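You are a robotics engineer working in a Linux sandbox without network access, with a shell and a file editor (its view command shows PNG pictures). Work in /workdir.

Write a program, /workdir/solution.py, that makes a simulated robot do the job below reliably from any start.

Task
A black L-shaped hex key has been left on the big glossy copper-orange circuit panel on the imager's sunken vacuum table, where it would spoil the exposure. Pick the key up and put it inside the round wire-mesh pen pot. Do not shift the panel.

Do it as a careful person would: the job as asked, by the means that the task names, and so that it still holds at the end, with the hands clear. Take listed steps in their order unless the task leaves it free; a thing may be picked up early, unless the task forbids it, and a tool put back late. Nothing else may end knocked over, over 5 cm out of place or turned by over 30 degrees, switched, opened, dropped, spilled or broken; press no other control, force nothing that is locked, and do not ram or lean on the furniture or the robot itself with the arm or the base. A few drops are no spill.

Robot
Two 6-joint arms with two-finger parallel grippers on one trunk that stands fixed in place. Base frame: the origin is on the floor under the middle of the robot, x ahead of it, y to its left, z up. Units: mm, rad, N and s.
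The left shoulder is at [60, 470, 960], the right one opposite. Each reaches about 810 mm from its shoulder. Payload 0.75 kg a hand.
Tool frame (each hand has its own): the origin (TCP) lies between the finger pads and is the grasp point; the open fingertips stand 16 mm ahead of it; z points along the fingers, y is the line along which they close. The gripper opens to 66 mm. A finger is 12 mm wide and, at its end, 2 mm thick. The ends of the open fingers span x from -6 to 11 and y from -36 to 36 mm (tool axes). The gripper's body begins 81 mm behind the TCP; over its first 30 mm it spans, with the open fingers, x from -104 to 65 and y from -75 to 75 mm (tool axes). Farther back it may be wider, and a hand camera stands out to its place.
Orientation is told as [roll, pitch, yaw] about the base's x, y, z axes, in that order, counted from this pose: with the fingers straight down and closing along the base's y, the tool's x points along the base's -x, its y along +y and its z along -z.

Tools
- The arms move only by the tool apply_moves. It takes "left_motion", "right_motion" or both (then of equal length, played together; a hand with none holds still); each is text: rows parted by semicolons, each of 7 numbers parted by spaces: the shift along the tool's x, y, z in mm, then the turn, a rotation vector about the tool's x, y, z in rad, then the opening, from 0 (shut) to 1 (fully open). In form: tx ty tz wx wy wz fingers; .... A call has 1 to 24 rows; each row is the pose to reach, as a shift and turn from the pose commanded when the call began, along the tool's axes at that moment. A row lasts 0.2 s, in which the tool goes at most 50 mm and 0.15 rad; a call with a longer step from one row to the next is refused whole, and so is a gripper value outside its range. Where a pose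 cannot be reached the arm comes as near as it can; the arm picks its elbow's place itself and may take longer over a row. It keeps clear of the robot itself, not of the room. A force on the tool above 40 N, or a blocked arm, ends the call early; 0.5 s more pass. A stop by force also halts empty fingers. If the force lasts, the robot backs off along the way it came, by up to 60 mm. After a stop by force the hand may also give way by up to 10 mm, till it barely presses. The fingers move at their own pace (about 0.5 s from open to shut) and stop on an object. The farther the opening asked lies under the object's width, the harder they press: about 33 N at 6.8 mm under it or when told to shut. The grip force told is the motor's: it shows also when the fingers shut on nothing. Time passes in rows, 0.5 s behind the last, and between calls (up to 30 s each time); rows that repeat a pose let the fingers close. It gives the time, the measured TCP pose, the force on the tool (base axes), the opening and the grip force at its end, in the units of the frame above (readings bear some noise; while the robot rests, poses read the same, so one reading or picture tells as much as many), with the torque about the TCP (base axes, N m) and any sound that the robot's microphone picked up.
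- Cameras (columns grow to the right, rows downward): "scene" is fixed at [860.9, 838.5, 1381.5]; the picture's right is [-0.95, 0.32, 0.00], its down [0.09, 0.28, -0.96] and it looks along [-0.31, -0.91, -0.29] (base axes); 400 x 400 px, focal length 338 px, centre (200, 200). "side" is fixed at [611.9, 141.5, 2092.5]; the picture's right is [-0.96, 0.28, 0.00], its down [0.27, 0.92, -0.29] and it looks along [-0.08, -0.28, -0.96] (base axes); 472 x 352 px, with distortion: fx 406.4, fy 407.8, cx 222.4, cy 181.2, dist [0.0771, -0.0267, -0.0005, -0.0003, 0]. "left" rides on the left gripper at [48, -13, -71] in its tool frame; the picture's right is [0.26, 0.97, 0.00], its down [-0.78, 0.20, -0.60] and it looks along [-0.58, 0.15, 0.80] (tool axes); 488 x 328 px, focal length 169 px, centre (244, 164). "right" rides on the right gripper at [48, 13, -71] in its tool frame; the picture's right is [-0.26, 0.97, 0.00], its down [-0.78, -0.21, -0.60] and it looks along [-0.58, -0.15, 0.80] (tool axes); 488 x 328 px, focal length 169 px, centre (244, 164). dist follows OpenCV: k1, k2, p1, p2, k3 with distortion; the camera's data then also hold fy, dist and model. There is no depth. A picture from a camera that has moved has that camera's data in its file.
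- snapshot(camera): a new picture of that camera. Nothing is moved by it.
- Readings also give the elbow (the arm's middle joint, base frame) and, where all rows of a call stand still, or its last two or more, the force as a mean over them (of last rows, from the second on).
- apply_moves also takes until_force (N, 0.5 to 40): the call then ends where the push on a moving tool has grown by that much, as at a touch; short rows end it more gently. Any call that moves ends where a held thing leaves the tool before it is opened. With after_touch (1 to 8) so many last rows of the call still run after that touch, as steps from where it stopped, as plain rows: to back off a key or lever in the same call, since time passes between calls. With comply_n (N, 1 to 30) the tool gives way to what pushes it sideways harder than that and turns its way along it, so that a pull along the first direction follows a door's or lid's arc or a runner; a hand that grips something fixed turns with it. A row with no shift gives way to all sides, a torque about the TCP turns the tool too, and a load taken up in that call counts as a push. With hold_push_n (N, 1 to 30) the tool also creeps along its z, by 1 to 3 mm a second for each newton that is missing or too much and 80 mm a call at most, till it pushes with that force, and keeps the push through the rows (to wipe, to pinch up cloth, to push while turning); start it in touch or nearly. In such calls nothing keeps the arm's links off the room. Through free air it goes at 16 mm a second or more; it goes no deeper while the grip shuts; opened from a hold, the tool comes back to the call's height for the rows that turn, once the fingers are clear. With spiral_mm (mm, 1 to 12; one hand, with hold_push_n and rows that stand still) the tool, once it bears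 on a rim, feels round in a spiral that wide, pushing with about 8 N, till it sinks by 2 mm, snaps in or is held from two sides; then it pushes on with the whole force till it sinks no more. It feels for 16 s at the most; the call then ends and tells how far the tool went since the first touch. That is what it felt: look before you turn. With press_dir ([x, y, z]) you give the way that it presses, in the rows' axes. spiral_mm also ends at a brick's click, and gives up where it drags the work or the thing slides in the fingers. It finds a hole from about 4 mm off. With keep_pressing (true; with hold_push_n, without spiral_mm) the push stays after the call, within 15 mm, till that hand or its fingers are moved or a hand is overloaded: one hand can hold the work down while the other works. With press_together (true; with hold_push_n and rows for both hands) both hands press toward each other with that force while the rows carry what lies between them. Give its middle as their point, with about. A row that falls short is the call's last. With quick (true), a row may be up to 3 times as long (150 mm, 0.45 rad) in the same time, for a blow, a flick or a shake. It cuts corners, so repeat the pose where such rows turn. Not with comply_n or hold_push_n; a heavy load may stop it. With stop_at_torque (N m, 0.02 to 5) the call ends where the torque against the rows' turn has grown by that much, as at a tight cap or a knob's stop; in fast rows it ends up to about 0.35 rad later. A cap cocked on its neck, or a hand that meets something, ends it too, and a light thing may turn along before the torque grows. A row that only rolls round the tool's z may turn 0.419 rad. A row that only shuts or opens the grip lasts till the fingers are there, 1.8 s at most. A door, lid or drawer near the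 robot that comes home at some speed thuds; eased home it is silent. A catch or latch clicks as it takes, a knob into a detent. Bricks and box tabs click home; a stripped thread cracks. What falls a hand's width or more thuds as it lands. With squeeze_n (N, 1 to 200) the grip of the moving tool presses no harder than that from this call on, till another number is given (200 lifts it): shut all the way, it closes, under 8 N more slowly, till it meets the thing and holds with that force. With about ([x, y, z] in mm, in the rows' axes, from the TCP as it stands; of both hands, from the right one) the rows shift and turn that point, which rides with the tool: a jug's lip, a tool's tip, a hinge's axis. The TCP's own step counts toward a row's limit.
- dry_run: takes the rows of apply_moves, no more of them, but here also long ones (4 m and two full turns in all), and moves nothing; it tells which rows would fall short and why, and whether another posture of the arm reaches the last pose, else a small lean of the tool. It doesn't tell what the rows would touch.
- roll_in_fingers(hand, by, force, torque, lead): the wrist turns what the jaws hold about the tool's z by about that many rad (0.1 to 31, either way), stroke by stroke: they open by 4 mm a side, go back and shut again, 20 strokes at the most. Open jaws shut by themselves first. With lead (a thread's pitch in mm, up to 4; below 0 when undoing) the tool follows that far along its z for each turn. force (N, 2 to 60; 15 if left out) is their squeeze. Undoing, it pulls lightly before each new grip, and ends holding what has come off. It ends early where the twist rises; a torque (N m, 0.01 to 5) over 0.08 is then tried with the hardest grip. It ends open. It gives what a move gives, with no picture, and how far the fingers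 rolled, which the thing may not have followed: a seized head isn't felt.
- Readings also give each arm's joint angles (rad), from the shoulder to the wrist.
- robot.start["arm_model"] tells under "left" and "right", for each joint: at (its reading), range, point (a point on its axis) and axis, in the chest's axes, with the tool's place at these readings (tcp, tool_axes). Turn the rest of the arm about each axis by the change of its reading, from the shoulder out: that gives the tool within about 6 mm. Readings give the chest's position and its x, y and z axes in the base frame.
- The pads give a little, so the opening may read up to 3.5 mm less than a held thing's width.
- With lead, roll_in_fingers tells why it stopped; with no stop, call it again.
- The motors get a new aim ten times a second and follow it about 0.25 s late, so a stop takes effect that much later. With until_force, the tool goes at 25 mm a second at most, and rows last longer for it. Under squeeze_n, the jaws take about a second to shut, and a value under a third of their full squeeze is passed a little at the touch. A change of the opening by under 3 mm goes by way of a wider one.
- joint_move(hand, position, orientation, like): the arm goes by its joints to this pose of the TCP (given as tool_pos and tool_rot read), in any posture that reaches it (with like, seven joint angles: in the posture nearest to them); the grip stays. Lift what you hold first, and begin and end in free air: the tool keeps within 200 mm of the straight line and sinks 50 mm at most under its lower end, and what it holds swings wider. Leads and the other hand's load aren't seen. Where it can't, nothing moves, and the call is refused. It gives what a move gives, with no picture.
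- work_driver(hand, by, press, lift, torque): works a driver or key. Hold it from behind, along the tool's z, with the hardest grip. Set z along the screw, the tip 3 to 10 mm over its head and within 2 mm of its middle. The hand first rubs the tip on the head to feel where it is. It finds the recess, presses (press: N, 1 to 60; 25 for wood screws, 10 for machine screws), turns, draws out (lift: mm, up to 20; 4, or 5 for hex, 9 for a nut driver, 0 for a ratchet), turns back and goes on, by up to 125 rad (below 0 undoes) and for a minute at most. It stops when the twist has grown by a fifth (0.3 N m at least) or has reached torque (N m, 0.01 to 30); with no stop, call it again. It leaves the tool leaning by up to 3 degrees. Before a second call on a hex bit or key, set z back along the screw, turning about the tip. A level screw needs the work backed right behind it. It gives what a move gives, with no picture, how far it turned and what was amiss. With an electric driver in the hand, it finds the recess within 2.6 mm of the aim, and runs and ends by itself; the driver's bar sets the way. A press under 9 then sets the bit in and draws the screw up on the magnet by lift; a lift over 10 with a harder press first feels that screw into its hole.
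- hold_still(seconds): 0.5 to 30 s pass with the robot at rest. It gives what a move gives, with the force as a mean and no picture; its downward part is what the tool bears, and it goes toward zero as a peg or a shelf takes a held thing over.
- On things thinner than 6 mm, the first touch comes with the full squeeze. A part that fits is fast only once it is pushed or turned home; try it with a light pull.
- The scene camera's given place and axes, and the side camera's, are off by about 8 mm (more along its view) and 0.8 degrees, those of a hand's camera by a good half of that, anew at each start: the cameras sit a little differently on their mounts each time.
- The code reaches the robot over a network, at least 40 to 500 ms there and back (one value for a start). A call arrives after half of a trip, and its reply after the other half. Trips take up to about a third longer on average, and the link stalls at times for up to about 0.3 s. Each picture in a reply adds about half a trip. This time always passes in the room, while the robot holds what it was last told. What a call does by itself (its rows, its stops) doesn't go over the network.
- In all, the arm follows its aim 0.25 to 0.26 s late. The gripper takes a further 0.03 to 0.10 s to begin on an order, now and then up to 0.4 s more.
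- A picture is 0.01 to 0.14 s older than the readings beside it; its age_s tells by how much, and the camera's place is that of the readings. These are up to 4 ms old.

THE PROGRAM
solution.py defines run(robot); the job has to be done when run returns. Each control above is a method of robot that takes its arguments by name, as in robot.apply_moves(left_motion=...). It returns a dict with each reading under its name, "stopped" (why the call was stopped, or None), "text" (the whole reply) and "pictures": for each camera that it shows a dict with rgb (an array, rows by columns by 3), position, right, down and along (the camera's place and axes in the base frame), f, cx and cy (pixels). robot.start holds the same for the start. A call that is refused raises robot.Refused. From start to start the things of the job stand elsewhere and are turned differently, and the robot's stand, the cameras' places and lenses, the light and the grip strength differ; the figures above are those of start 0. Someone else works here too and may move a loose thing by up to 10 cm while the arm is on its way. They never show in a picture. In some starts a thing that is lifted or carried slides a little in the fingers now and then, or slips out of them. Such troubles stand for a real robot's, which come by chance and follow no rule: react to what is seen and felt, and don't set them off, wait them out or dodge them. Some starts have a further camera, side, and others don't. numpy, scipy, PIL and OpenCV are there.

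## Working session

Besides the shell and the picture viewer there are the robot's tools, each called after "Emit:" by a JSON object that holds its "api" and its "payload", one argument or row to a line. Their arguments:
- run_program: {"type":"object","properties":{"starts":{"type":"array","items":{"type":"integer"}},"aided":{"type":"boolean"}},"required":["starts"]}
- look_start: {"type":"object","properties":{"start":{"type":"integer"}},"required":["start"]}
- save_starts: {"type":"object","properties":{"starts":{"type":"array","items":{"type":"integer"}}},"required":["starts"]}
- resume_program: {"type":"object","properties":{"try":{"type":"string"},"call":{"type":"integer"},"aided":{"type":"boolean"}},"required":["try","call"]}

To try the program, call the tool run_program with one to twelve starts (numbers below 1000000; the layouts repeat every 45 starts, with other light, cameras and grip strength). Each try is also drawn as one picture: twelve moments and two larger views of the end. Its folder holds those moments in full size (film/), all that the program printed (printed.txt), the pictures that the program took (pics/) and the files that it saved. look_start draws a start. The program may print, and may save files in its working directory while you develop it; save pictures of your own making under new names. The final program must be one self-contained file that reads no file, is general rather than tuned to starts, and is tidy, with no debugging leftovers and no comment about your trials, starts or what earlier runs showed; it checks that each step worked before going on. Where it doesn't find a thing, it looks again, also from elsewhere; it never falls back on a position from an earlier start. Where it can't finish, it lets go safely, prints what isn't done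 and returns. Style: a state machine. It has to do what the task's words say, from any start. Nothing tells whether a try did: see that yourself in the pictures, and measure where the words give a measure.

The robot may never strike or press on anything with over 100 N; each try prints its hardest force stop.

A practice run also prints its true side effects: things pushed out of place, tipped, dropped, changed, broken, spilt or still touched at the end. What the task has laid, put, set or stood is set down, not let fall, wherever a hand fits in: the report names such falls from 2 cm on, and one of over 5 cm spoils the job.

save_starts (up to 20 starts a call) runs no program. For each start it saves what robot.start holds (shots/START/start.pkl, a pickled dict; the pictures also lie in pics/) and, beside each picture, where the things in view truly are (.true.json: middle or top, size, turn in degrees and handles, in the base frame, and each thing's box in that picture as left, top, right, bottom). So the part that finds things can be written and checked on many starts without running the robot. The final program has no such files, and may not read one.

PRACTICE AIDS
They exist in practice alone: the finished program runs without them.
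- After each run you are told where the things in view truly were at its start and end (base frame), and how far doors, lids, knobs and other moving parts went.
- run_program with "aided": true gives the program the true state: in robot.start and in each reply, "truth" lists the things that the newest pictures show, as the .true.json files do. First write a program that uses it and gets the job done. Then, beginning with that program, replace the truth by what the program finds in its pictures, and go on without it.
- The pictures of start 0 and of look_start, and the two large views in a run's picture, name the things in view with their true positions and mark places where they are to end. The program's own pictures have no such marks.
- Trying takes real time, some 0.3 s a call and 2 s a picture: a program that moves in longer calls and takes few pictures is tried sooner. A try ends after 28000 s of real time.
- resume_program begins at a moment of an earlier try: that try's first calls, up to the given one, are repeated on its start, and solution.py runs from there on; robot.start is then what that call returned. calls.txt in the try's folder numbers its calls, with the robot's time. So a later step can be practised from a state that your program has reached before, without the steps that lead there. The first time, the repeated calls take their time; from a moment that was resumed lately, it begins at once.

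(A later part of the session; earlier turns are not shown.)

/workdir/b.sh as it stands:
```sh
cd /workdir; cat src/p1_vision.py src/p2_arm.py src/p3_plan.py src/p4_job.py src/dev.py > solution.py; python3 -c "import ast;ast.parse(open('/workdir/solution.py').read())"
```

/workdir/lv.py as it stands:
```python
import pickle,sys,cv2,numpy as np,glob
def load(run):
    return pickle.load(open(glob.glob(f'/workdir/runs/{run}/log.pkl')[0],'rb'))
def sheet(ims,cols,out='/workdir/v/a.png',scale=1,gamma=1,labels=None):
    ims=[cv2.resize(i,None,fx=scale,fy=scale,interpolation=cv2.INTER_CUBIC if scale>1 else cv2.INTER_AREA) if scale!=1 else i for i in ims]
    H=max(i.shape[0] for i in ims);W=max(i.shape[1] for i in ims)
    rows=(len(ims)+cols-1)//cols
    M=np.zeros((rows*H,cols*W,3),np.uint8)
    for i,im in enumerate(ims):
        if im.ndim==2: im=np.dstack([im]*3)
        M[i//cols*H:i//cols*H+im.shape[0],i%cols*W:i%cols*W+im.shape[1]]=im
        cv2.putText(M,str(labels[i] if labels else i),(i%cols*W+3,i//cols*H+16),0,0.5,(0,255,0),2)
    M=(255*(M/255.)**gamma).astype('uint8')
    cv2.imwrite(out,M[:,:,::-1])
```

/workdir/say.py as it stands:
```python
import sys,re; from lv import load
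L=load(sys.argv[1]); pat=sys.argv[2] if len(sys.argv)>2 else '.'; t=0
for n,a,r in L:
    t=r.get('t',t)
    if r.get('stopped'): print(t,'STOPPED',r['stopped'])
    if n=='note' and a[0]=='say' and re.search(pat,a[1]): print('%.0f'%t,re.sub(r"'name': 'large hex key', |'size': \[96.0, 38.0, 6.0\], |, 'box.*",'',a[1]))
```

View /workdir/v/a.png

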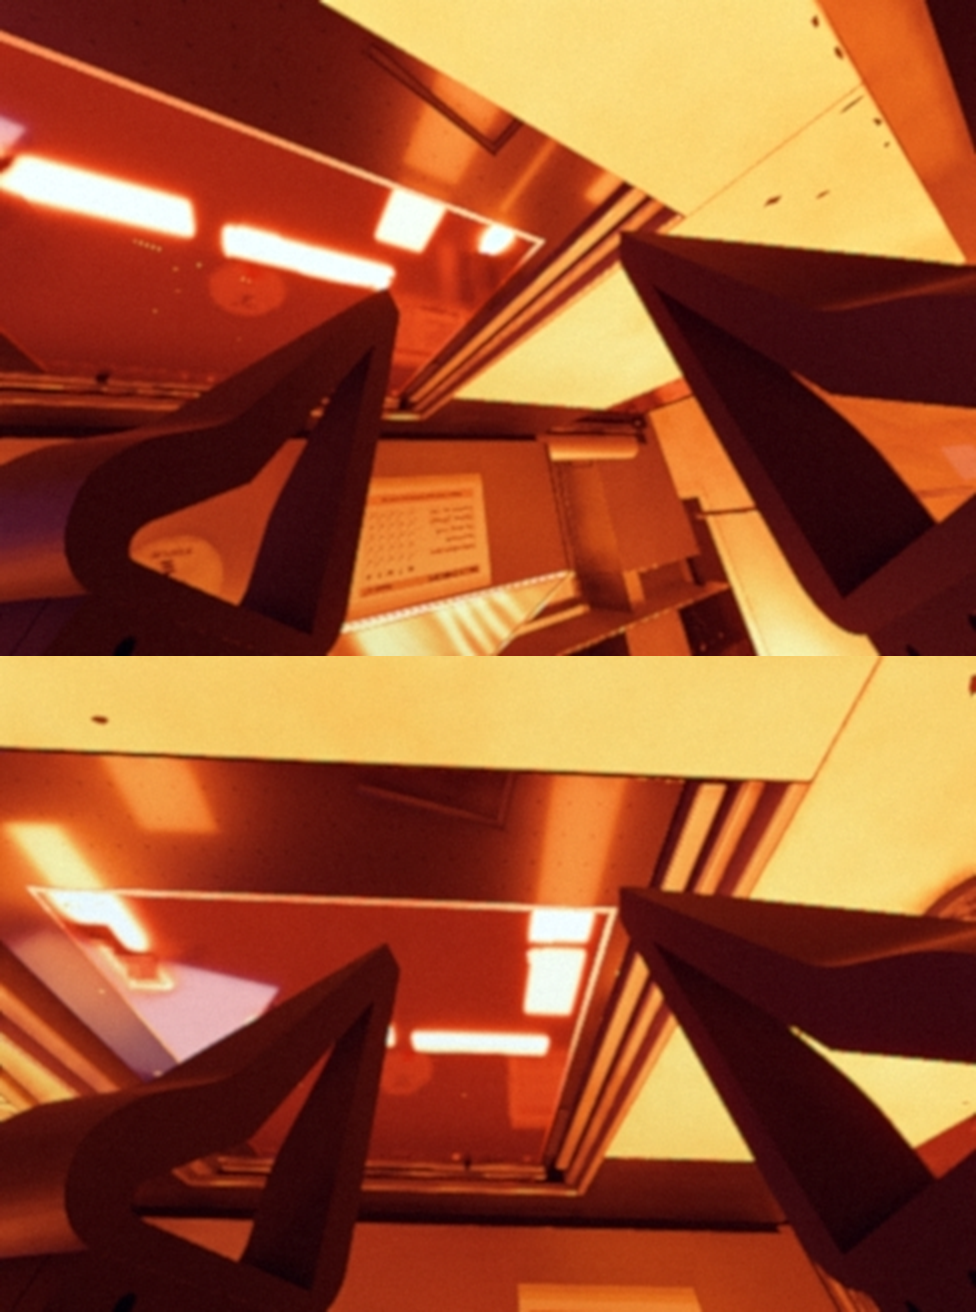

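```bash
cd /workdir && rm -rf src_v8 && cp -r src src_v8 && bash b.sh && tail -5 solution.py && grep -c "_dropped" solution.py; cat summ2.py
```

```text
    np.set_printoptions(precision=1, suppress=True, linewidth=200)
    _install()
    try: _run(_Spy(robot))
    except Exception: _say('CRASH', _tb.format_exc()); raise
    finally: _pk.dump(_LOG, open('log.pkl', 'wb'))
0
from lv import *
import glob,re
for p in sorted(x for pat in sys.argv[1:] for x in glob.glob('runs/%s/log.pkl'%pat)):
    run=p.split('/')[1]; L=load(run); out=[]; st=''; t=0; mv={}; fmax=0
    for n,a,r in L:
        t=r.get('t',t)
        if r.get('stopped'): out.append('STOP(%s)'%r['stopped'][:60])
        for x in r.get('truth') or []:
            if x['name'] in('circuit panel','pen pot'): mv.setdefault(x['name'],[]).append(x['centre'][:2]+[x['yaw']])
        if n=='note' and a[0]=='say':
            s=a[1]
            if s.startswith('STATE'):
                st=s[6:]
                if st in('find_key','find_pot','recover'): out.append(st.upper()[:6]+'@%.0f'%t)
            elif s.startswith('grasp'): out.append('|'+' '.join(s.split()[1:6])[:1]+''.join(' '+w for w in s.split()[2:6])+' c'+s.split()[-1])
            elif s.startswith('refit'): out.append(re.search(r's(-?\d\.\d+)',s).group(1).replace('0.','.'))
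            elif s.startswith('touched'): out.append('T'+re.sub(r' +',',',s[8:s.index(']')+1].replace('[ ','[')))
            elif s.startswith('lifted'): out.append('L'+re.sub(r' +',',',s[7:].replace('[ ','[')))
            elif s.startswith('EXC') or s.startswith('CRASH'): out.append(s[:90] if s[0]=='E' else s)
            elif s.startswith('fit_pot'): out.append('rim'+s.split('rim ')[1].split()[0])
            elif s.startswith('swing') and s.split()[1]!='0.0': out.append('SWING'+s.split()[1])
            elif s.startswith('key_in_pot'): out.append('area'+s.split()[1])
            elif s.startswith('search_pot') and 'near' in s: m=re.search(r'\] s(-?\d\.\d+)',s); out.append('P'+(m.group(1) if m else '-'))
    print(run,'%.0fs'%t,' '.join(out),{k[:3]:(np.array(v[-1])-v[0]).tolist() for k,v in mv.items() if v[-1]!=v[0]})
```

Emit:
{"api": "run_program", "payload": {
  "starts": [38,864301,145023,276514,359807,430162,584379,647931,719246,893558,926785,981340],
  "aided": true
}}

```text
start 38: the program ran to its end; ended at 297 s after 159 calls; force stops 0; side effects: none; picture: runs/038_start38/film.png
truly, at the start (base frame, mm): large hex key middle [497.0, -178.0, 878.0], turned -90.0 degrees; pen pot middle [384.0, 222.0, 949.0], turned 83.0 degrees; circuit panel middle [641.0, -308.0, 874.0], turned -90.0 degrees; cordless mouse middle [348.0, -770.0, 920.0], turned -96.0 degrees; hard mouse mat middle [356.0, -797.0, 901.0], turned -89.0 degrees; vacuum switch middle [250.0, -720.0, 801.0], turned to 0.0 degrees (shut 0.0, open 90.0)
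truly, at the end (base frame, mm): large hex key middle [394.0, 220.0, 949.0], turned -165.0 degrees; pen pot middle [384.0, 222.0, 949.0], turned 83.0 degrees; circuit panel middle [641.0, -308.0, 874.0], turned -90.0 degrees; cordless mouse middle [348.0, -770.0, 920.0], turned -96.0 degrees; hard mouse mat middle [356.0, -797.0, 901.0], turned -89.0 degrees
truly, parts that move: vacuum switch turns from 0 (shut) to 90 (open) degrees: 0 at the start, 0 to 0 on the way, 0 at the end; vacuum table slides from 0 (shut) to 760 (open) mm: 0 at the start, 0 to 0 on the way, 0 at the end
The hex key stands in the pen pot.

start 864301: the program ran to its end; ended at 344 s after 247 calls; force stops 0; side effects: none; picture: runs/038_start864301/film.png
truly, at the start (base frame, mm): large hex key middle [598.0, -130.0, 877.0], turned -90.0 degrees; pen pot middle [427.0, 145.0, 949.0], turned -14.0 degrees; circuit panel middle [742.0, -260.0, 873.0], turned -90.0 degrees; cordless mouse middle [398.0, -770.0, 920.0], turned -96.0 degrees; hard mouse mat middle [406.0, -797.0, 901.0], turned -89.0 degrees; vacuum switch middle [300.0, -720.0, 801.0], turned to 0.0 degrees (shut 0.0, open 90.0)
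truly, at the end (base frame, mm): large hex key middle [442.0, 154.0, 951.0], turned -167.0 degrees; pen pot middle [427.0, 147.0, 949.0], turned -15.0 degrees; circuit panel middle [742.0, -260.0, 873.0], turned -90.0 degrees; cordless mouse middle [398.0, -770.0, 920.0], turned -96.0 degrees; hard mouse mat middle [406.0, -797.0, 901.0], turned -89.0 degrees
truly, parts that move: vacuum switch turns from 0 (shut) to 90 (open) degrees: 0 at the start, 0 to 0 on the way, 0 at the end; vacuum table slides from 0 (shut) to 760 (open) mm: 0 at the start, 0 to 0 on the way, 0 at the end
The hex key stands in the pen pot.

start 145023: the program ran to its end; ended at 225 s after 141 calls; force stops 0; side effects: none; picture: runs/038_start145023/film.png
truly, at the start (base frame, mm): large hex key middle [547.0, -145.0, 878.0], turned -90.0 degrees; pen pot middle [437.0, 137.0, 949.0], turned -134.0 degrees; circuit panel middle [691.0, -275.0, 874.0], turned -90.0 degrees; cordless mouse middle [398.0, -720.0, 920.0], turned -96.0 degrees; hard mouse mat middle [406.0, -747.0, 901.0], turned -89.0 degrees; vacuum switch middle [300.0, -670.0, 801.0], turned to 0.0 degrees (shut 0.0, open 90.0)
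truly, at the end (base frame, mm): large hex key middle [454.0, 134.0, 952.0], turned -176.0 degrees; pen pot middle [435.0, 136.0, 949.0], turned -133.0 degrees; circuit panel middle [691.0, -275.0, 874.0], turned -90.0 degrees; cordless mouse middle [398.0, -720.0, 920.0], turned -96.0 degrees; hard mouse mat middle [406.0, -747.0, 901.0], turned -89.0 degrees; vacuum switch middle [300.0, -670.0, 801.0], turned to 0.0 degrees (shut 0.0, open 90.0)
truly, parts that move: vacuum switch turns from 0 (shut) to 90 (open) degrees: 0 at the start, 0 to 0 on the way, 0 at the end; vacuum table slides from 0 (shut) to 760 (open) mm: 0 at the start, 0 to 0 on the way, 0 at the end
The hex key stands in the pen pot.

start 276514: the program ran to its end; ended at 182 s after 128 calls; force stops 0; side effects: none; picture: runs/038_start276514/film.png
truly, at the start (base frame, mm): large hex key middle [547.0, -180.0, 878.0], turned -90.0 degrees; pen pot middle [547.0, 95.0, 949.0], turned 93.0 degrees; circuit panel middle [691.0, -310.0, 874.0], turned -90.0 degrees
truly, at the end (base frame, mm): large hex key middle [563.0, 80.0, 952.0], turned 151.0 degrees; pen pot middle [544.0, 94.0, 949.0], turned 94.0 degrees; circuit panel middle [691.0, -310.0, 874.0], turned -90.0 degrees; cordless mouse middle [398.0, -770.0, 920.0], turned -96.0 degrees; hard mouse mat middle [405.0, -797.0, 901.0], turned -89.0 degrees
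truly, parts that move: vacuum switch turns from 0 (shut) to 90 (open) degrees: 0 at the start, 0 to 0 on the way, 0 at the end; vacuum table slides from 0 (shut) to 760 (open) mm: 0 at the start, 0 to 0 on the way, 0 at the end
The hex key stands in the pen pot.

start 359807: the program ran to its end; ended at 187 s after 133 calls; force stops 0; side effects: none; picture: runs/038_start359807/film.png
truly, at the start (base frame, mm): large hex key middle [596.0, -130.0, 878.0], turned -90.0 degrees; pen pot middle [426.0, 150.0, 949.0], turned 115.0 degrees; circuit panel middle [740.0, -260.0, 874.0], turned -90.0 degrees; cordless mouse middle [448.0, -770.0, 920.0], turned -96.0 degrees; vacuum switch middle [350.0, -720.0, 801.0], turned to 0.0 degrees (shut 0.0, open 90.0); hard mouse mat middle [456.0, -797.0, 901.0], turned -89.0 degrees
truly, at the end (base frame, mm): large hex key middle [414.0, 142.0, 951.0], turned 40.0 degrees; pen pot middle [426.0, 150.0, 949.0], turned 115.0 degrees; circuit panel middle [740.0, -260.0, 874.0], turned -90.0 degrees; cordless mouse middle [448.0, -770.0, 920.0], turned -96.0 degrees; hard mouse mat middle [456.0, -797.0, 901.0], turned -89.0 degrees
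truly, parts that move: vacuum switch turns from 0 (shut) to 90 (open) degrees: 0 at the start, 0 to 0 on the way, 0 at the end; vacuum table slides from 0 (shut) to 760 (open) mm: 0 at the start, 0 to 0 on the way, -0 at the end
The hex key stands in the pen pot.

start 430162: the program ran to its end; ended at 190 s after 137 calls; force stops 0; side effects: none; picture: runs/038_start430162/film.png
truly, at the start (base frame, mm): large hex key middle [647.0, -118.0, 878.0], turned -90.0 degrees; pen pot middle [631.0, 131.0, 950.0], turned 138.0 degrees; circuit panel middle [791.0, -248.0, 874.0], turned -90.0 degrees
truly, at the end (base frame, mm): large hex key middle [475.0, -32.0, 903.0], turned -89.0 degrees; pen pot middle [730.0, 139.0, 949.0], turned 156.0 degrees; circuit panel middle [791.0, -248.0, 874.0], turned -90.0 degrees; cordless mouse middle [498.0, -720.0, 920.0], turned -96.0 degrees; vacuum switch middle [400.0, -670.0, 801.0], turned to 0.0 degrees (shut 0.0, open 90.0); hard mouse mat middle [506.0, -747.0, 901.0], turned -89.0 degrees
truly, parts that move: vacuum switch turns from 0 (shut) to 90 (open) degrees: 0 at the start, 0 to 0 on the way, 0 at the end; panel cleaner switch turns from 0 (shut) to 60 (open) degrees: 0 at the start, 0 to 0 on the way, 0 at the end; vacuum table slides from 0 (shut) to 760 (open) mm: 0 at the start, 0 to 0 on the way, 0 at the end
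Not done: the hex key is not in the pen pot; the hand cannot reach into the pot.

start 584379: the program ran to its end; ended at 232 s after 151 calls; force stops 0; side effects: none; picture: runs/038_start584379/film.png
truly, at the start (base frame, mm): large hex key middle [597.0, -179.0, 878.0], turned -90.0 degrees; pen pot middle [520.0, 214.0, 949.0], turned 30.0 degrees; circuit panel middle [741.0, -309.0, 874.0], turned -90.0 degrees
truly, at the end (base frame, mm): large hex key middle [535.0, 208.0, 950.0], turned 180.0 degrees; pen pot middle [520.0, 214.0, 949.0], turned 30.0 degrees; circuit panel middle [741.0, -309.0, 874.0], turned -90.0 degrees; cordless mouse middle [448.0, -770.0, 920.0], turned -96.0 degrees; hard mouse mat middle [455.0, -797.0, 901.0], turned -89.0 degrees; vacuum switch middle [350.0, -720.0, 801.0], turned to 0.0 degrees (shut 0.0, open 90.0)
truly, parts that move: vacuum switch turns from 0 (shut) to 90 (open) degrees: 0 at the start, 0 to 0 on the way, 0 at the end; vacuum table slides from 0 (shut) to 760 (open) mm: 0 at the start, 0 to 0 on the way, -0 at the end
The hex key stands in the pen pot.

start 647931: the program ran to its end; ended at 114 s after 68 calls; force stops 0; side effects: none; picture: runs/038_start647931/film.png
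truly, at the start (base frame, mm): large hex key middle [645.0, -80.0, 877.0], turned -90.0 degrees; pen pot middle [450.0, 327.0, 949.0], turned 55.0 degrees; circuit panel middle [789.0, -210.0, 873.0], turned -90.0 degrees; cordless mouse middle [448.0, -720.0, 920.0], turned -96.0 degrees; hard mouse mat middle [456.0, -747.0, 901.0], turned -89.0 degrees; vacuum switch middle [350.0, -670.0, 801.0], turned to 0.0 degrees (shut 0.0, open 90.0)
truly, at the end (base frame, mm): large hex key middle [693.0, -55.0, 877.0], turned -73.0 degrees; pen pot middle [450.0, 327.0, 949.0], turned 55.0 degrees; circuit panel middle [789.0, -210.0, 873.0], turned -90.0 degrees; cordless mouse middle [448.0, -720.0, 920.0], turned -96.0 degrees; hard mouse mat middle [456.0, -747.0, 901.0], turned -89.0 degrees; vacuum switch middle [350.0, -670.0, 801.0], turned to 0.0 degrees (shut 0.0, open 90.0)
truly, parts that move: vacuum switch turns from 0 (shut) to 90 (open) degrees: 0 at the start, 0 to 0 on the way, 0 at the end; vacuum table slides from 0 (shut) to 760 (open) mm: 0 at the start, 0 to 0 on the way, 0 at the end
Not done: the hex key is not in the pen pot; no hand can take the key where it lies.

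start 719246: the program ran to its end; ended at 182 s after 121 calls; force stops 0; side effects: none; picture: runs/038_start719246/film.png
truly, at the start (base frame, mm): large hex key middle [497.0, -214.0, 878.0], turned -90.0 degrees; pen pot middle [340.0, 215.0, 949.0], turned -96.0 degrees; circuit panel middle [641.0, -344.0, 874.0], turned -90.0 degrees; cordless mouse middle [348.0, -770.0, 920.0], turned -96.0 degrees; hard mouse mat middle [356.0, -797.0, 901.0], turned -89.0 degrees; vacuum switch middle [250.0, -720.0, 801.0], turned to 0.0 degrees (shut 0.0, open 90.0)
truly, at the end (base frame, mm): large hex key middle [318.0, 213.0, 952.0], turned 5.0 degrees; pen pot middle [340.0, 215.0, 949.0], turned -96.0 degrees; circuit panel middle [641.0, -344.0, 874.0], turned -90.0 degrees; cordless mouse middle [348.0, -770.0, 920.0], turned -96.0 degrees; hard mouse mat middle [356.0, -797.0, 901.0], turned -89.0 degrees
truly, parts that move: vacuum switch turns from 0 (shut) to 90 (open) degrees: 0 at the start, 0 to 0 on the way, 0 at the end; vacuum table slides from 0 (shut) to 760 (open) mm: 0 at the start, 0 to 0 on the way, 0 at the end
The hex key stands in the pen pot.

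start 893558: the program ran to its end; ended at 209 s after 125 calls; force stops 0; side effects: none; picture: runs/038_start893558/film.png
truly, at the start (base frame, mm): large hex key middle [497.0, -178.0, 878.0], turned -90.0 degrees; pen pot middle [384.0, 222.0, 949.0], turned 83.0 degrees; circuit panel middle [641.0, -308.0, 874.0], turned -90.0 degrees
truly, at the end (base frame, mm): large hex key middle [397.0, 224.0, 949.0], turned -151.0 degrees; pen pot middle [384.0, 222.0, 949.0], turned 83.0 degrees; circuit panel middle [641.0, -308.0, 874.0], turned -90.0 degrees; cordless mouse middle [348.0, -770.0, 920.0], turned -96.0 degrees; hard mouse mat middle [356.0, -797.0, 901.0], turned -89.0 degrees
truly, parts that move: vacuum switch turns from 0 (shut) to 90 (open) degrees: 0 at the start, 0 to 0 on the way, 0 at the end; vacuum table slides from 0 (shut) to 760 (open) mm: 0 at the start, 0 to 0 on the way, 0 at the end
The hex key stands in the pen pot.

start 926785: the program ran to its end; ended at 220 s after 142 calls; force stops 0; side effects: none; picture: runs/038_start926785/film.png
truly, at the start (base frame, mm): large hex key middle [647.0, -180.0, 878.0], turned -90.0 degrees; pen pot middle [629.0, 181.0, 949.0], turned -68.0 degrees; circuit panel middle [791.0, -310.0, 874.0], turned -90.0 degrees
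truly, at the end (base frame, mm): large hex key middle [630.0, 166.0, 952.0], turned -133.0 degrees; pen pot middle [628.0, 181.0, 949.0], turned -68.0 degrees; circuit panel middle [791.0, -310.0, 874.0], turned -90.0 degrees; cordless mouse middle [498.0, -770.0, 920.0], turned -96.0 degrees
truly, parts that move: panel cleaner switch turns from 0 (shut) to 60 (open) degrees: 0 at the start, 0 to 0 on the way, 0 at the end; emergency stop slides from 0 (shut) to 8 (open) mm: 0 at the start, 0 to 0 on the way, 0 at the end; vacuum table slides from 0 (shut) to 760 (open) mm: 0 at the start, 0 to 0 on the way, 0 at the end
The hex key stands in the pen pot.

start 981340: the program ran to its end; ended at 165 s after 132 calls; force stops 0; side effects: none; picture: runs/038_start981340/film.png
truly, at the start (base frame, mm): large hex key middle [602.0, -130.0, 878.0], turned -90.0 degrees; pen pot middle [444.0, 184.0, 949.0], turned -112.0 degrees; circuit panel middle [746.0, -260.0, 874.0], turned -90.0 degrees; cordless mouse middle [448.0, -770.0, 920.0], turned -96.0 degrees; vacuum switch middle [350.0, -720.0, 801.0], turned to 0.0 degrees (shut 0.0, open 90.0); hard mouse mat middle [456.0, -797.0, 901.0], turned -89.0 degrees
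truly, at the end (base frame, mm): large hex key middle [431.0, 177.0, 951.0], turned 38.0 degrees; pen pot middle [444.0, 184.0, 949.0], turned -112.0 degrees; circuit panel middle [746.0, -260.0, 874.0], turned -90.0 degrees; cordless mouse middle [448.0, -770.0, 920.0], turned -96.0 degrees
truly, parts that move: vacuum switch turns from 0 (shut) to 90 (open) degrees: 0 at the start, 0 to 0 on the way, 0 at the end; vacuum table slides from 0 (shut) to 760 (open) mm: 0 at the start, 0 to 0 on the way, 0 at the end
The hex key stands in the pen pot.
```

```bash
cd /workdir && python3 summ2.py '038*' | cut -c1-700; echo; python3 say.py 038_start430162 | cut -c1-200 | tail -32; echo; python3 say.py 038_start647931 | cut -c1-200 | head -40
```

```text
038_start145023 225s FIND_P@13 P0.61 FIND_K@25 |r S22 1 19 0 c1.0 .52 .05 FIND_K@68 |r S22 1 40 0 c1.0 .62 .57 .59 T[2.3,-0.2,6.3] .41 L[0.3,-0.1,-0.1] T[1.2,0.1,2.1] .87 FIND_P@139 P0.58 |l L77 -1 45 0 c1.0 .92 .80 .57 T[-0.4,-1.4,4.2] .56 P0.56 rim0.88 T[0.8,0.4,-0.9] P0.60 area370 {'pen': [-2.0, -1.0, 1.0]}
038_start276514 182s FIND_P@14 P0.66 FIND_K@26 |r L32 1 19 0 c1.0 .71 .68 .71 T[-1.4,0.2,2.1] .56 L[1.1,0.7,2.3] T[0.,2.3,-2.8] .91 FIND_P@98 P0.65 |l L77 -1 45 0 c1.0 .92 .75 |l L77 -1 45 0 c0.58 .88 .81 .80 T[0.4,-1.2,4.1] .61 P0.56 rim0.84 T[1.5,0.8,11.4] P0.72 area367 {'pen': [-3.0, -1.0, 1.0]}
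038_start359807 187s FIND_P@11 P0.94 FIND_K@23 |r S22 1 31 0 c1.0 .68 .57 .59 T[2.8,-0.5,3.1] .44 L[-0.,0.2,-0.3] T[1.4,1.4,-2.1] .86 FIND_P@111 P0.88 |l L77 -1 45 0 c0.84 .92 .85 .85 T[0.5,0.1,2.4] .61 P0.78 rim0.9 T[-1.7,-0.5,5.4] P0.86 area362 {}
038_start38 297s FIND_P@16 P0.84 FIND_K@30 |r L32 1 19 0 c1.0 .76 .79 .74 T[-0.1,0.3,1.8] .55 L[0.,-0.1,0.3] T[0.1,1.,3.3] .94 FIND_P@128 P0.83 |l L77 -1 45 0 c1.0 .93 .87 .78 T[-0.1,-2.2,0.4] .64 STOP(stopped in row 11 (left hand): the held thing left the tool;) EXC carry_to_pot Slipped() RECOVE@181 FIND_K@182 |l L77 -1 45 0 c1.0 .93 .88 .86 T[0.7,-1.,0.3] .64 P0.84 rim0.98 T[1.4,1.4,3.,] P0.88 area343 {}
038_start430162 190s FIND_P@14 P0.55 P0.52 P0.62 FIND_K@36 |r S22 1 43 0 c1.0 .68 .70 .70 T[0.8,0.5,4.6] .58 L[0.7,0.8,-0.,] T[0.9,0.7,-0.3] .80 FIND_P@123 P0.69 |l L77 -1 45 0 c1.0 .92 .86 .87 T[0.7,-1.9,2.9] .65 EXC carry_to_pot GiveUp('the hand cannot reach into the pot') T[1.3,-1.,2.9] {'pen': [99.0, 8.0, 18.0]}
038_start584379 232s FIND_P@15 P0.83 FIND_K@27 |r S22 1 19 0 c0.99 .48 .49 .23 FIND_K@71 |r L32 1 19 0 c1.0 .76 .70 .67 T[0.1,-0.,2.1] .52 L[-0.2,-0.3,0.1] T[-0.3,-0.4,2.6] .95 FIND_P@141 P0.87 |l L77 -1 45 0 c1.0 .95 .89 .85 T[-0.1,-0.7,3.3] .62 P0.69 rim0.97 T[1.2,2.2,-2.5] P0.78 area451 {}
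038_start647931 114s FIND_P@10 P0.77 FIND_K@20 |r S22 1 52 0 c0.94 .40 .10 FIND_K@56 EXC choose_grasp Blocked('no hand can take the key where it lies') EXC choose_grasp Blocked('no hand can take the key where it lies') RECOVE@63 FIND_K@63 EXC choose_grasp Blocked('no hand can take the key where it lies') EXC choose_grasp Blocked('no hand can take the key where it lies') RECOVE@69 FIND_K@69 EXC choose_grasp Blocked('no hand can take the key where it lies') EXC choose_grasp Blocked('no hand can take the key where it lies') RECOVE@74 FIND_K@74 EXC choose_grasp Blocked('no hand can take the key where it lies') EXC choose_grasp Blocked('no hand can take the key where it lies') RECOVE@80 FIND_K@80
038_start719246 182s FIND_P@12 P0.77 FIND_K@24 |r L32 1 19 0 c1.0 .58 .69 .70 T[0.9,0.3,2.,] .53 L[0.5,-0.5,0.,] T[-0.4,0.3,3.4] .93 FIND_P@107 P0.79 |l L77 -1 45 0 c1.0 .94 .86 .84 T[0.4,-2.1,3.1] .66 P0.72 rim0.9 T[-2.3,-1.7,13.9] P0.77 area221 {}
038_start864301 344s FIND_P@11 P0.83 FIND_K@21 |r S22 1 28 0 c1.0 .66 .59 .47 T[2.7,0.6,3.3] .45 L[0.5,0.1,-0.2] T[1.5,1.1,0.,] .90 FIND_P@99 P0.84 |l L77 -1 45 0 c1.0 .95 .88 .86 T[0.1,0.6,2.,] .66 STOP(stopped in row 7 (left hand): the held thing left the tool; ) EXC pinch Slipped() RECOVE@136 FIND_K@139 |l L77 -1 45 0 c0.98 .95 .90 .89 T[0.9,-0.4,2.1] .68 STOP(stopped in row 7 (left hand): the held thing left the tool; ) EXC carry_to_pot Slipped() RECOVE@195 FIND_K@196 |r S22 -1 31 0 c1.0 .88 .84 .83 T[0.9,0.9,2.,] .55 T[-0.2,1.1,0.7] .90 FIND_P@258 P0.83 |l L77 -1 45 0 c1.0 .95 .51 .59 T[-0.5,-0.7,4.5] .45 P0.65 rim0.84 T[-0.1,-1.7,1.3] P0.84 area225 {'pen': [0.0, 2.0, -1.0]}
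038_start893558 209s FIND_P@17 P0.85 FIND_K@30 |r L32 1 19 0 c1.0 .76 .71 .72 T[0.,0.8,1.6] .53 L[0.8,0.4,-0.2] T[-0.8,0.9,-0.6] .95 FIND_P@121 P0.88 |l L77 -1 45 0 c1.0 .94 .84 .81 T[-0.1,-1.,2.,] .66 P0.79 rim0.96 T[1.,0.5,1.2] P0.90 area391 {}
038_start926785 220s FIND_P@15 P0.85 FIND_K@26 |r S22 1 34 0 c1.0 .64 .43 .42 T[0.9,-0.7,1.9] .46 L[1.9,0.7,-0.2] T[0.7,0.,-1.,] .79 FIND_P@129 P0.86 |l L77 -1 45 0 c1.0 .94 .87 .86 T[0.8,-1.2,4.2] .49 P0.69 rim0.94 T[0.2,-0.5,0.,] P0.82 area341 {'pen': [-1.0, 0.0, 0.0]}
038_start981340 165s FIND_P@9 P0.91 FIND_K@19 |r S22 1 31 0 c1.0 .62 .59 .46 T[1.,-0.3,2.6] .49 L[-0.1,-0.4,0.1] T[0.1,0.1,3.2] .87 FIND_P@91 P0.89 |l L77 -1 45 0 c1.0 .94 .74 |l L77 -1 50 0 c0.49 .91 .76 .76 T[0.8,-0.7,4.5] .38 P0.84 rim0.84 T[-1.5,-2.,3.5] P0.89 area314 {}

36 search_key 2.2s wide [ 633. -164.  874.] 89 -1 s0.70|[808. 287. 900.] 151 +1 s0.29|[530.  66. 873.] 3 -1 s0.10|[692.  43. 877.] 186 +1 s-0.02|[657.  98. 876.] 354 +1 s-0.19
59 search_key 0.7s near [ 636. -164.  873.] 93 -1 s0.48|[525.  32. 879.] 5 +1 s0.36|[526. -16. 873.] 92 -1 s0.32|[527.  37. 877.] 266 +1 s0.19|[522. -23. 881.] 3 +1 s0.14
64 search_key 0.8s near [ 635. -162.  875.] 90 -1 s0.74|[526.  36. 879.] 265 +1 s0.26|[ 520. -157.  877.] 88 +1 s0.19|[526.  41. 878.] 350 -1 s0.16|[518. -46. 882.] 273 +1 s0.10
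64 STATE choose_grasp
64 relay 1.0s [460. -80. 903.] 90 -1 s0.00
64 grasp right S22 1 43 0 False comfort 1.0
64 STATE approach
73 refit [ 631. -165.  874.] 91 -1 s0.68 TRUE [647.0, -118.0, 878.0] yaw -90.0 tilt 0
76 refit [ 633. -165.  873.] 91 -1 s0.70 TRUE [647.0, -118.0, 878.0] yaw -90.0 tilt 0
78 refit [ 633. -164.  873.] 91 -1 s0.70 TRUE [647.0, -118.0, 878.0] yaw -90.0 tilt 0
78 STATE pinch
88 touched [0.8 0.5 4.6] F [-5.9, -5.2, 0.8]
88 refit [ 635. -165.  874.] 91 -1 s0.58 TRUE [647.0, -118.0, 878.0] yaw -90.0 tilt 0
96 lifted [ 0.7  0.8 -0. ]
101 STATE lay_down
117 touched [ 0.9  0.7 -0.3] F [1.2, 0.2, 0.5]
123 refit [460. -81. 900.] 92 -1 s0.80 TRUE [473.0, -33.0, 903.0] yaw -89.0 tilt 0
123 STATE find_pot
132 search_pot 0.4s near [722. 139. 908.] s0.69|[781.  67. 915.] s0.45|[882. 120. 893.] s0.12
132 STATE choose_grasp
132 grasp left L77 -1 45 0 True comfort 1.0
132 STATE approach
139 refit [454. -82. 894.] 91 -1 s0.92 TRUE [473.0, -33.0, 903.0] yaw -89.0 tilt 0
142 refit [453. -83. 894.] 91 -1 s0.86 TRUE [473.0, -33.0, 903.0] yaw -89.0 tilt 0
144 refit [453. -83. 894.] 91 -1 s0.87 TRUE [473.0, -33.0, 903.0] yaw -89.0 tilt 0
144 STATE pinch
152 touched [ 0.7 -1.9  2.9] F [3.6, -1.4, 7.0]
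152 refit [453. -86. 893.] 90 -1 s0.65 TRUE [473.0, -33.0, 903.0] yaw -89.0 tilt 0
157 STATE carry_to_pot
157 insertion 0.3s None
157 EXC carry_to_pot GiveUp('the hand cannot reach into the pot')
176 touched [ 1.3 -1.   2.9] F [-11.6, 8.7, 2.7]

0 STATE survey
10 STATE find_pot
10 search_pot 0.7s wide [437. 306. 904.] s0.71|[384. 503. 900.] s0.24|[825. 493. 903.] s0.18
10 search_pot 0.8s wide [465. 328. 901.] s0.69|[781.  52. 903.] s0.32|[ 396. -136.  897.] s0.32
10 search_pot 0.7s wide [448. 324. 893.] s0.83|[734.  44. 895.] s0.17|[769.  49. 903.] s0.16
10 search_pot 0.7s wide [446. 319. 899.] s0.59|[847.  67. 896.] s0.29|[507.  66. 902.] s0.15
10 search_pot 0.7s wide [ 464. -109.  906.] s0.11|[ 655. -467.  902.] s0.04|[ 468. -171.  894.] s0.01
10 search_pot 0.7s wide [608. -43. 902.] s0.00|[496. -44. 904.] s-0.01|[580. -55. 894.] s-0.02
20 search_pot 0.2s near [448. 326. 902.] s0.77
20 STATE find_key
20 search_key 2.6s wide [ 618. -144.  877.] 92 -1 s0.70|[448. 101. 878.] 350 -1 s-0.24|[466.  49. 902.] 267 +1 s-0.26|[444.  63. 876.] 355 -1 s-0.43|[453.  65. 901.] 281 +1 s-0.49
20 search_key 2.7s wide [ 639. -113.  877.] 90 -1 s0.47|[451. 432. 903.] 295 -1 s0.19|[481.  45. 876.] 5 +1 s-0.12|[479.  82. 876.] 355 -1 s-0.19|[ 490. -486.  877.] 352 -1 s-0.20
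20 search_key 2.8s wide [570. 406. 902.] 258 -1 s0.23|[576. 348. 901.] 108 +1 s0.12|[395. 514. 900.] 227 -1 s0.08|[784.  65. 879.] 183 +1 s-0.11|[848.  31. 878.] 175 -1 s-0.11
20 search_key 2.7s wide [ 632. -127.  876.] 92 -1 s0.76|[ 844. -363.  878.] 136 -1 s0.26|[465. 461. 895.] 323 -1 s0.17|[649.  56. 879.] 177 +1 s0.02|[610.  55. 878.] 5 -1 s-0.02
20 search_key 2.6s wide [ 628. -120.  877.] 90 -1 s0.60|[ 774. -517.  872.] 77 +1 s-0.22|[ 728. -433.  877.] 352 +1 s-0.27|[ 848. -498.  879.] 182 -1 s-0.32|[ 778. -493.  879.] 189 -1 s-0.43
20 search_key 2.8s wide [ 629. -122.  877.] 92 -1 s0.76|[731.  47. 873.] 183 -1 s0.00|[531.  41. 877.] 359 +1 s-0.02|[704.  66. 878.] 176 +1 s-0.06|[522.  61. 881.] 6 -1 s-0.13
44 search_key 0.9s near [ 627. -121.  877.] 90 -1 s0.72|[623. -76. 880.] 185 +1 s0.20|[652.  52. 874.] 187 -1 s-0.05|[486.  78. 877.] 355 -1 s-0.09|[640.  72. 881.] 185 +1 s-0.21
44 STATE choose_grasp
44 relay 1.0s [ 410. -120.  903.] 90 -1 s0.00
44 grasp right S22 1 52 0 False comfort 0.94
44 STATE approach
52 search_key 0.9s near [ 632. -118.  875.] 94 -1 s0.40|[ 616. -141.  880.] 79 -1 s0.38|[ 634. -115.  870.] 355 +1 s0.23|[699.  67. 874.] 350 -1 s0.00|[686.  93. 877.] 356 +1 s-0.16
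52 refit [ 633. -118.  874.] 94 -1 s0.40 TRUE [645.0, -80.0, 877.0] yaw -90.0 tilt 0
56 search_key 0.8s near [ 695. -259.  878.] 135 +1 s0.55|[675. -96. 878.] 96 -1 s0.51|[ 591. -123.  874.] 72 -1 s0.25|[ 619. -121.  873.] 288 -1 s0.23|[694.  49. 876.] 246 +1 s-0.02
56 refit [ 627. -121.  875.] 101 -1 s0.10 TRUE [693.0, -55.0, 877.0] yaw -73.0 tilt 0
56 STATE find_key
63 search_key 0.7s near [691. -99. 876.] 106 -1 s0.64|[620.  41. 878.] 79 +1 s-0.06|[449.  31. 879.] 10 -1 s-0.10|[609.  51. 875.] 187 -1 s-0.11|[605.  70. 876.] 175 -1 s-0.15
63 STATE choose_grasp
63 relay 1.2s None
63 relay 0.5s None
63 EXC choose_grasp Blocked('no hand can take the key where it lies')
63 EXC choose_grasp Blocked('no hand can take the key where it lies')
63 STATE recover
63 STATE find_key
69 search_key 0.7s near [ 689. -100.  877.] 108 -1 s0.73|[675. -52. 881.] 184 +1 s0.17|[538.  42. 878.] 358 +1 s-0.07|[549.  73. 873.] 5 -1 s-0.10|[614.  38. 877.] 6 -1 s-0.11
69 STATE choose_grasp
69 relay 1.1s None
69 relay 0.5s None
69 EXC choose_grasp Blocked('no hand can take the key where it lies')
69 EXC choose_grasp Blocked('no hand can take the key where it lies')
```

View /workdir/runs/038_start430162/film.png

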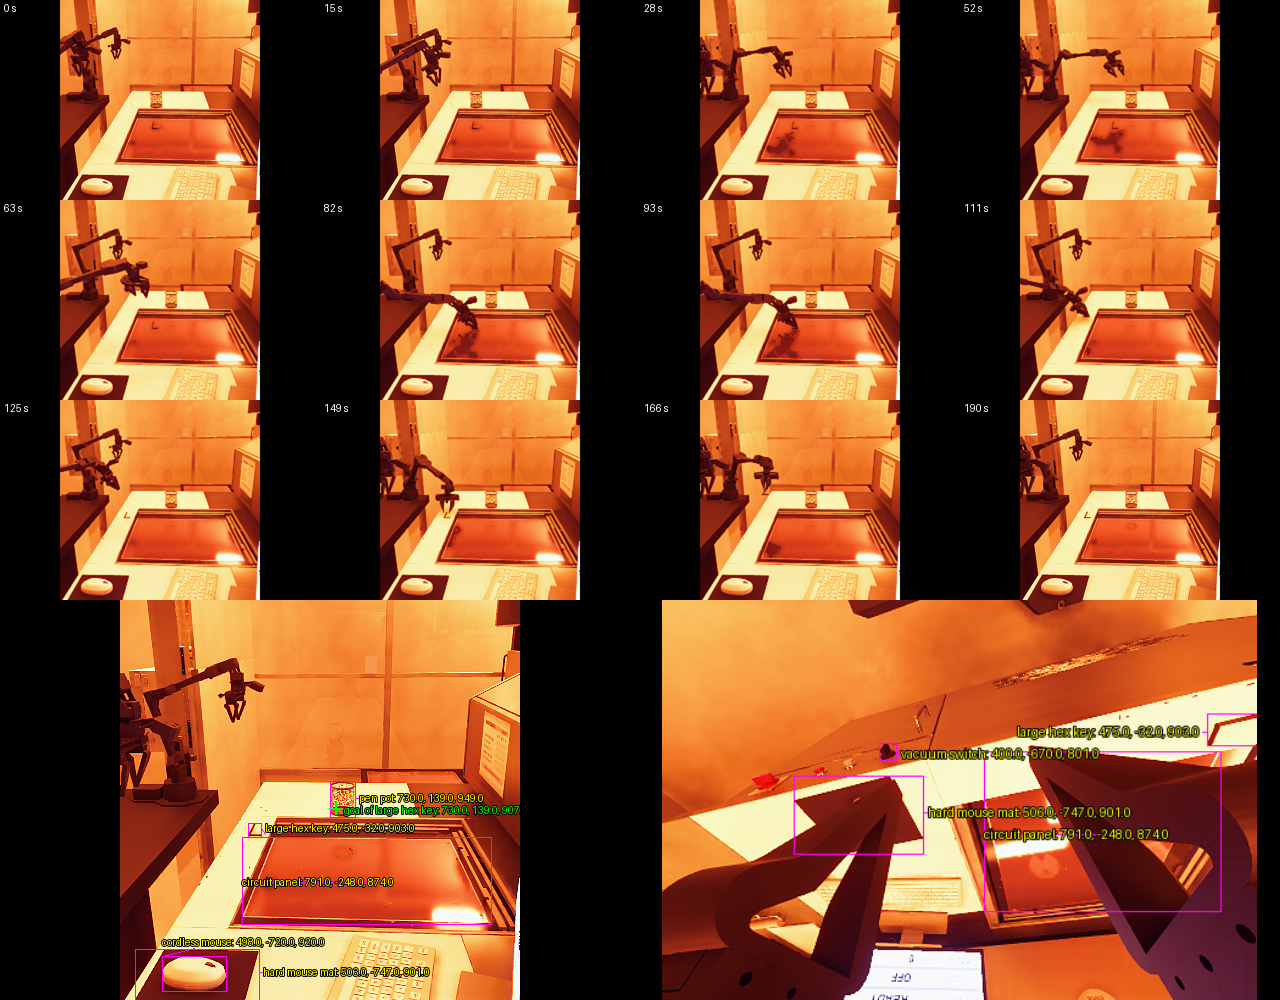

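View /workdir/runs/038_start647931/film.png

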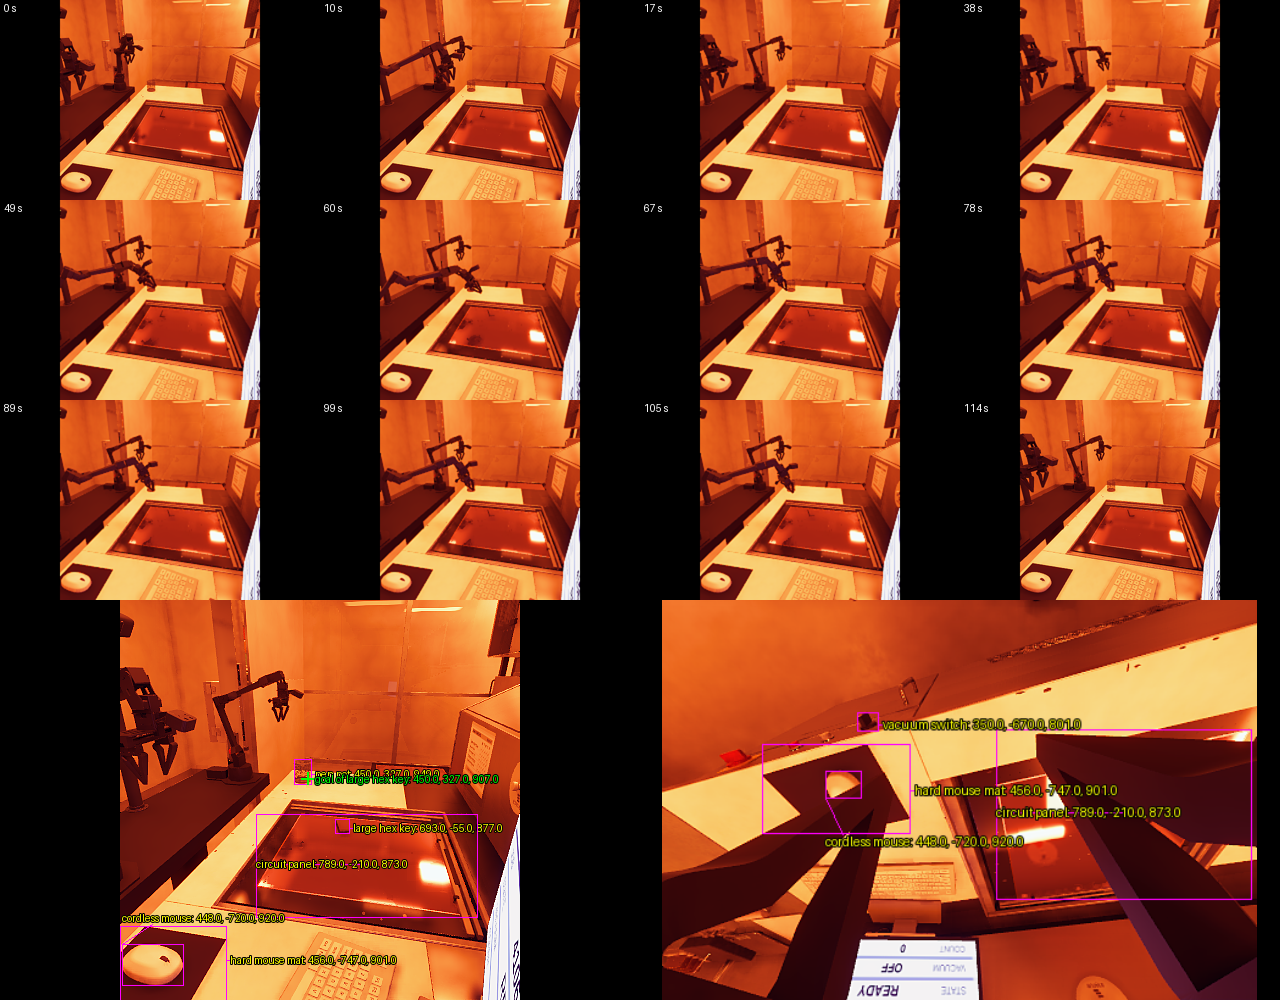

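```bash
cd /workdir && cat mv.py | head -40; echo ----; cat mc2.py; echo ----; cat mc3.py; echo ----; cat mc4.py; echo; cat mc2.sh; head -c 600 lib.py; ls runs | wc -l
```

```text
import sys,numpy as np; from lv import load
for run in sys.argv[1:]:
  L=load(run); t=0; last={}; R={}; st=''
  for n,a,r in L:
    t=r.get('t',t); R.update(r)
    if n=='note' and a[0]=='say' and a[1].startswith('STATE'): st=a[1][6:]
    for x in r.get('truth') or []:
        if x['name'] in('pen pot','circuit panel','large hex key'):
            c=np.array(x['centre']); lim={'pen pot':3,'circuit panel':.5,'large hex key':25}[x['name']]
            held=min(R['left_width'],R['right_width'])<7 and x['name']=='large hex key'
            if x['name'] in last and np.linalg.norm(c-last[x['name']][0])>lim and not held: print(run,'%.0f..%.0f'%(last[x['name']][1],t),st,x['name'],last[x['name']][0],'->',c,'L',np.round(R['left_tool_pos']),'R',np.round(R['right_tool_pos']))
            last[x['name']]=c,t
----
from cy import *
import time
rng=np.random.default_rng(int(sys.argv[1])); ims=[]; out=[]
C=list(cases(['012*','013*']))[int(sys.argv[1])::2][:8]
for run,arm,load_,pot,c,key,k0,right in C:
    arm.tilt=np.eye(3); arms=[arm,right]; paths=[]; im=draw(c,pot,[],run)
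    n=0
    while n<25:
        a=k0.middle if rng.random()<.4 else pot.base; m=key.middle+rng.random()*(a-key.middle)+rng.normal(0,30,3)
        kk=Key(np.zeros(3),rng.uniform(0,6.28),int(rng.choice([-1,1]))); kk.bend=m-kk.long_way*45-kk.short_way*10; kk.bend[2]=c.level(m)+KEY_RADIUS
        P=kk.points()
        if pot.gap(P)<3 or c.from_brink(m)<0: continue
        fb=c.from_bed(P)
        if c.from_bed(m)<0 and fb.max()>-5: continue
        n+=1
        ok=c.margin(kk.middle)>0 and any(g.comfort(kk,pot,c)>.15 for g in upright_grasps(arm))
        if not ok: ok=plan_relay(lifting_grasps(arms,kk),kk,arm,pot,c) is not None
        out.append(ok); px=lambda p:(int((p[1]-WORKSPACE[2])/2)-130,int((p[0]-WORKSPACE[0])/2))
        col=(0,160,0) if ok else (0,0,255)
        cv2.line(im,px(P[0]),px(P[5]),col,1+(not ok)); cv2.line(im,px(P[0]),px(P[7]),col,1+(not ok))
    ims.append(im)
print(np.mean(out)); pickle.dump(ims,open('mc2_%s.pkl'%sys.argv[1],'wb'))
----
from cy import *
import time
rng=np.random.default_rng(int(sys.argv[1])); bad=[]; N=0; t0=time.time()
C=list(cases(['012*','013*']))[int(sys.argv[1])::2]
memo={}
while time.time()-t0<480:
  for run,arm,load_,pot,c,key,k0,right in C:
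    arm.tilt=np.eye(3); arms=[arm,right]
    while True:
        a=k0.middle if rng.random()<.5 else pot.base; m=key.middle+min(rng.random()*1.2,1)*(a-key.middle)+rng.normal(0,30,3)
        kk=Key(np.zeros(3),rng.uniform(0,6.28),int(rng.choice([-1,1]))); kk.bend=m-kk.long_way*45-kk.short_way*10; kk.bend[2]=c.level(m)+KEY_RADIUS
        P=kk.points(); com=kk.bend+kk.long_way*34+kk.short_way*5
        if pot.gap(P)<3 or c.from_brink(com)<8: continue
        if (c.from_bed(m)<0 and c.from_bed(P).max()>-5) or (c.from_bed(m)>0 and c.from_bed(com)<8): continue
        break
    N+=1
    if c.margin(kk.middle)>0 and any(g.comfort(kk,pot,c)>.15 for g in upright_grasps(arm)): continue
    if plan_relay(lifting_grasps(arms,kk),kk,arm,pot,c) is None:
        b=max(g.comfort(kk,pot,c) for g in lifting_grasps(arms,kk)); bad.append((run,kk.bend,kk.yaw,kk.side))
        print(run,kk.middle.round(),round(np.degrees(kk.yaw)),kk.side,'start comfort %.2f'%b,'pot %.0f bed %.0f'%(pot.gap(P),c.from_bed(kk.middle)))
print(len(bad),N); pickle.dump(bad,open('bad%s.pkl'%sys.argv[1],'wb'))
----
from cy import *
import time
bad=pickle.load(open('bad0.pkl','rb'))+pickle.load(open('bad1.pkl','rb'))
C={x[0]:x for x in cases(['012*','013*'])}
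for run,bend,yaw,side in bad[int(sys.argv[1])::2]:
    _,arm,load_,pot,c,key,k0,right=C[run]; arm.tilt=np.eye(3); arms=[arm,right]; kk=Key(bend,yaw,side); s='%s %s %d %d'%(run,kk.middle.round(),np.degrees(yaw),side)
    for step in range(4):
        if c.margin(kk.middle)>0 and any(g.comfort(kk,pot,c)>.15 for g in upright_grasps(arm)): s+=' OK'; break
        t=time.process_time(); p=plan_relay(lifting_grasps(arms,kk),kk,arm,pot,c) or plan_relay(lifting_grasps(arms,kk),kk,None,pot,c)
        if p is None: s+=' NONE'; break
        k_=kk; g,kk=p; s+=' |%.0fs %s %s %d %.1f -> %s %d'%(time.process_time()-t,g.arm.name[0],'SL'[g.on_long_leg]+str(g.place)+' c%.2f'%g.comfort(k_,pot,c),np.degrees(g.lean),g.skew,kk.middle[:2].round(),np.degrees(kk.yaw)%360)
    print(s)

export OMP_NUM_THREADS=1; timeout 570 python3 mc2.py 0 & timeout 570 python3 mc2.py 1; wait
python3 -c "
from cy import *
sheet(pickle.load(open('mc2_0.pkl','rb'))+pickle.load(open('mc2_1.pkl','rb')))"
"""Moves the hex key from the circuit panel into the mesh pen pot.

The key is longer than the pot is wide, and often no single arm reaches both. So one
hand lifts the key off the panel and lays it on the counter; the hand nearer to the pot
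takes it by the end of its long leg, turns it upright and stands it in the pot.

Units are mm, rad, N and s, in the robot's base frame.
"""
from copy import copy
from dataclasses import dataclass, replace

import cv2
import numpy as np
from scipy.ndimage import gaussian_filter1d
from scipy.optimize import least_squares
from scipy.spatial.transform import Ro199
```

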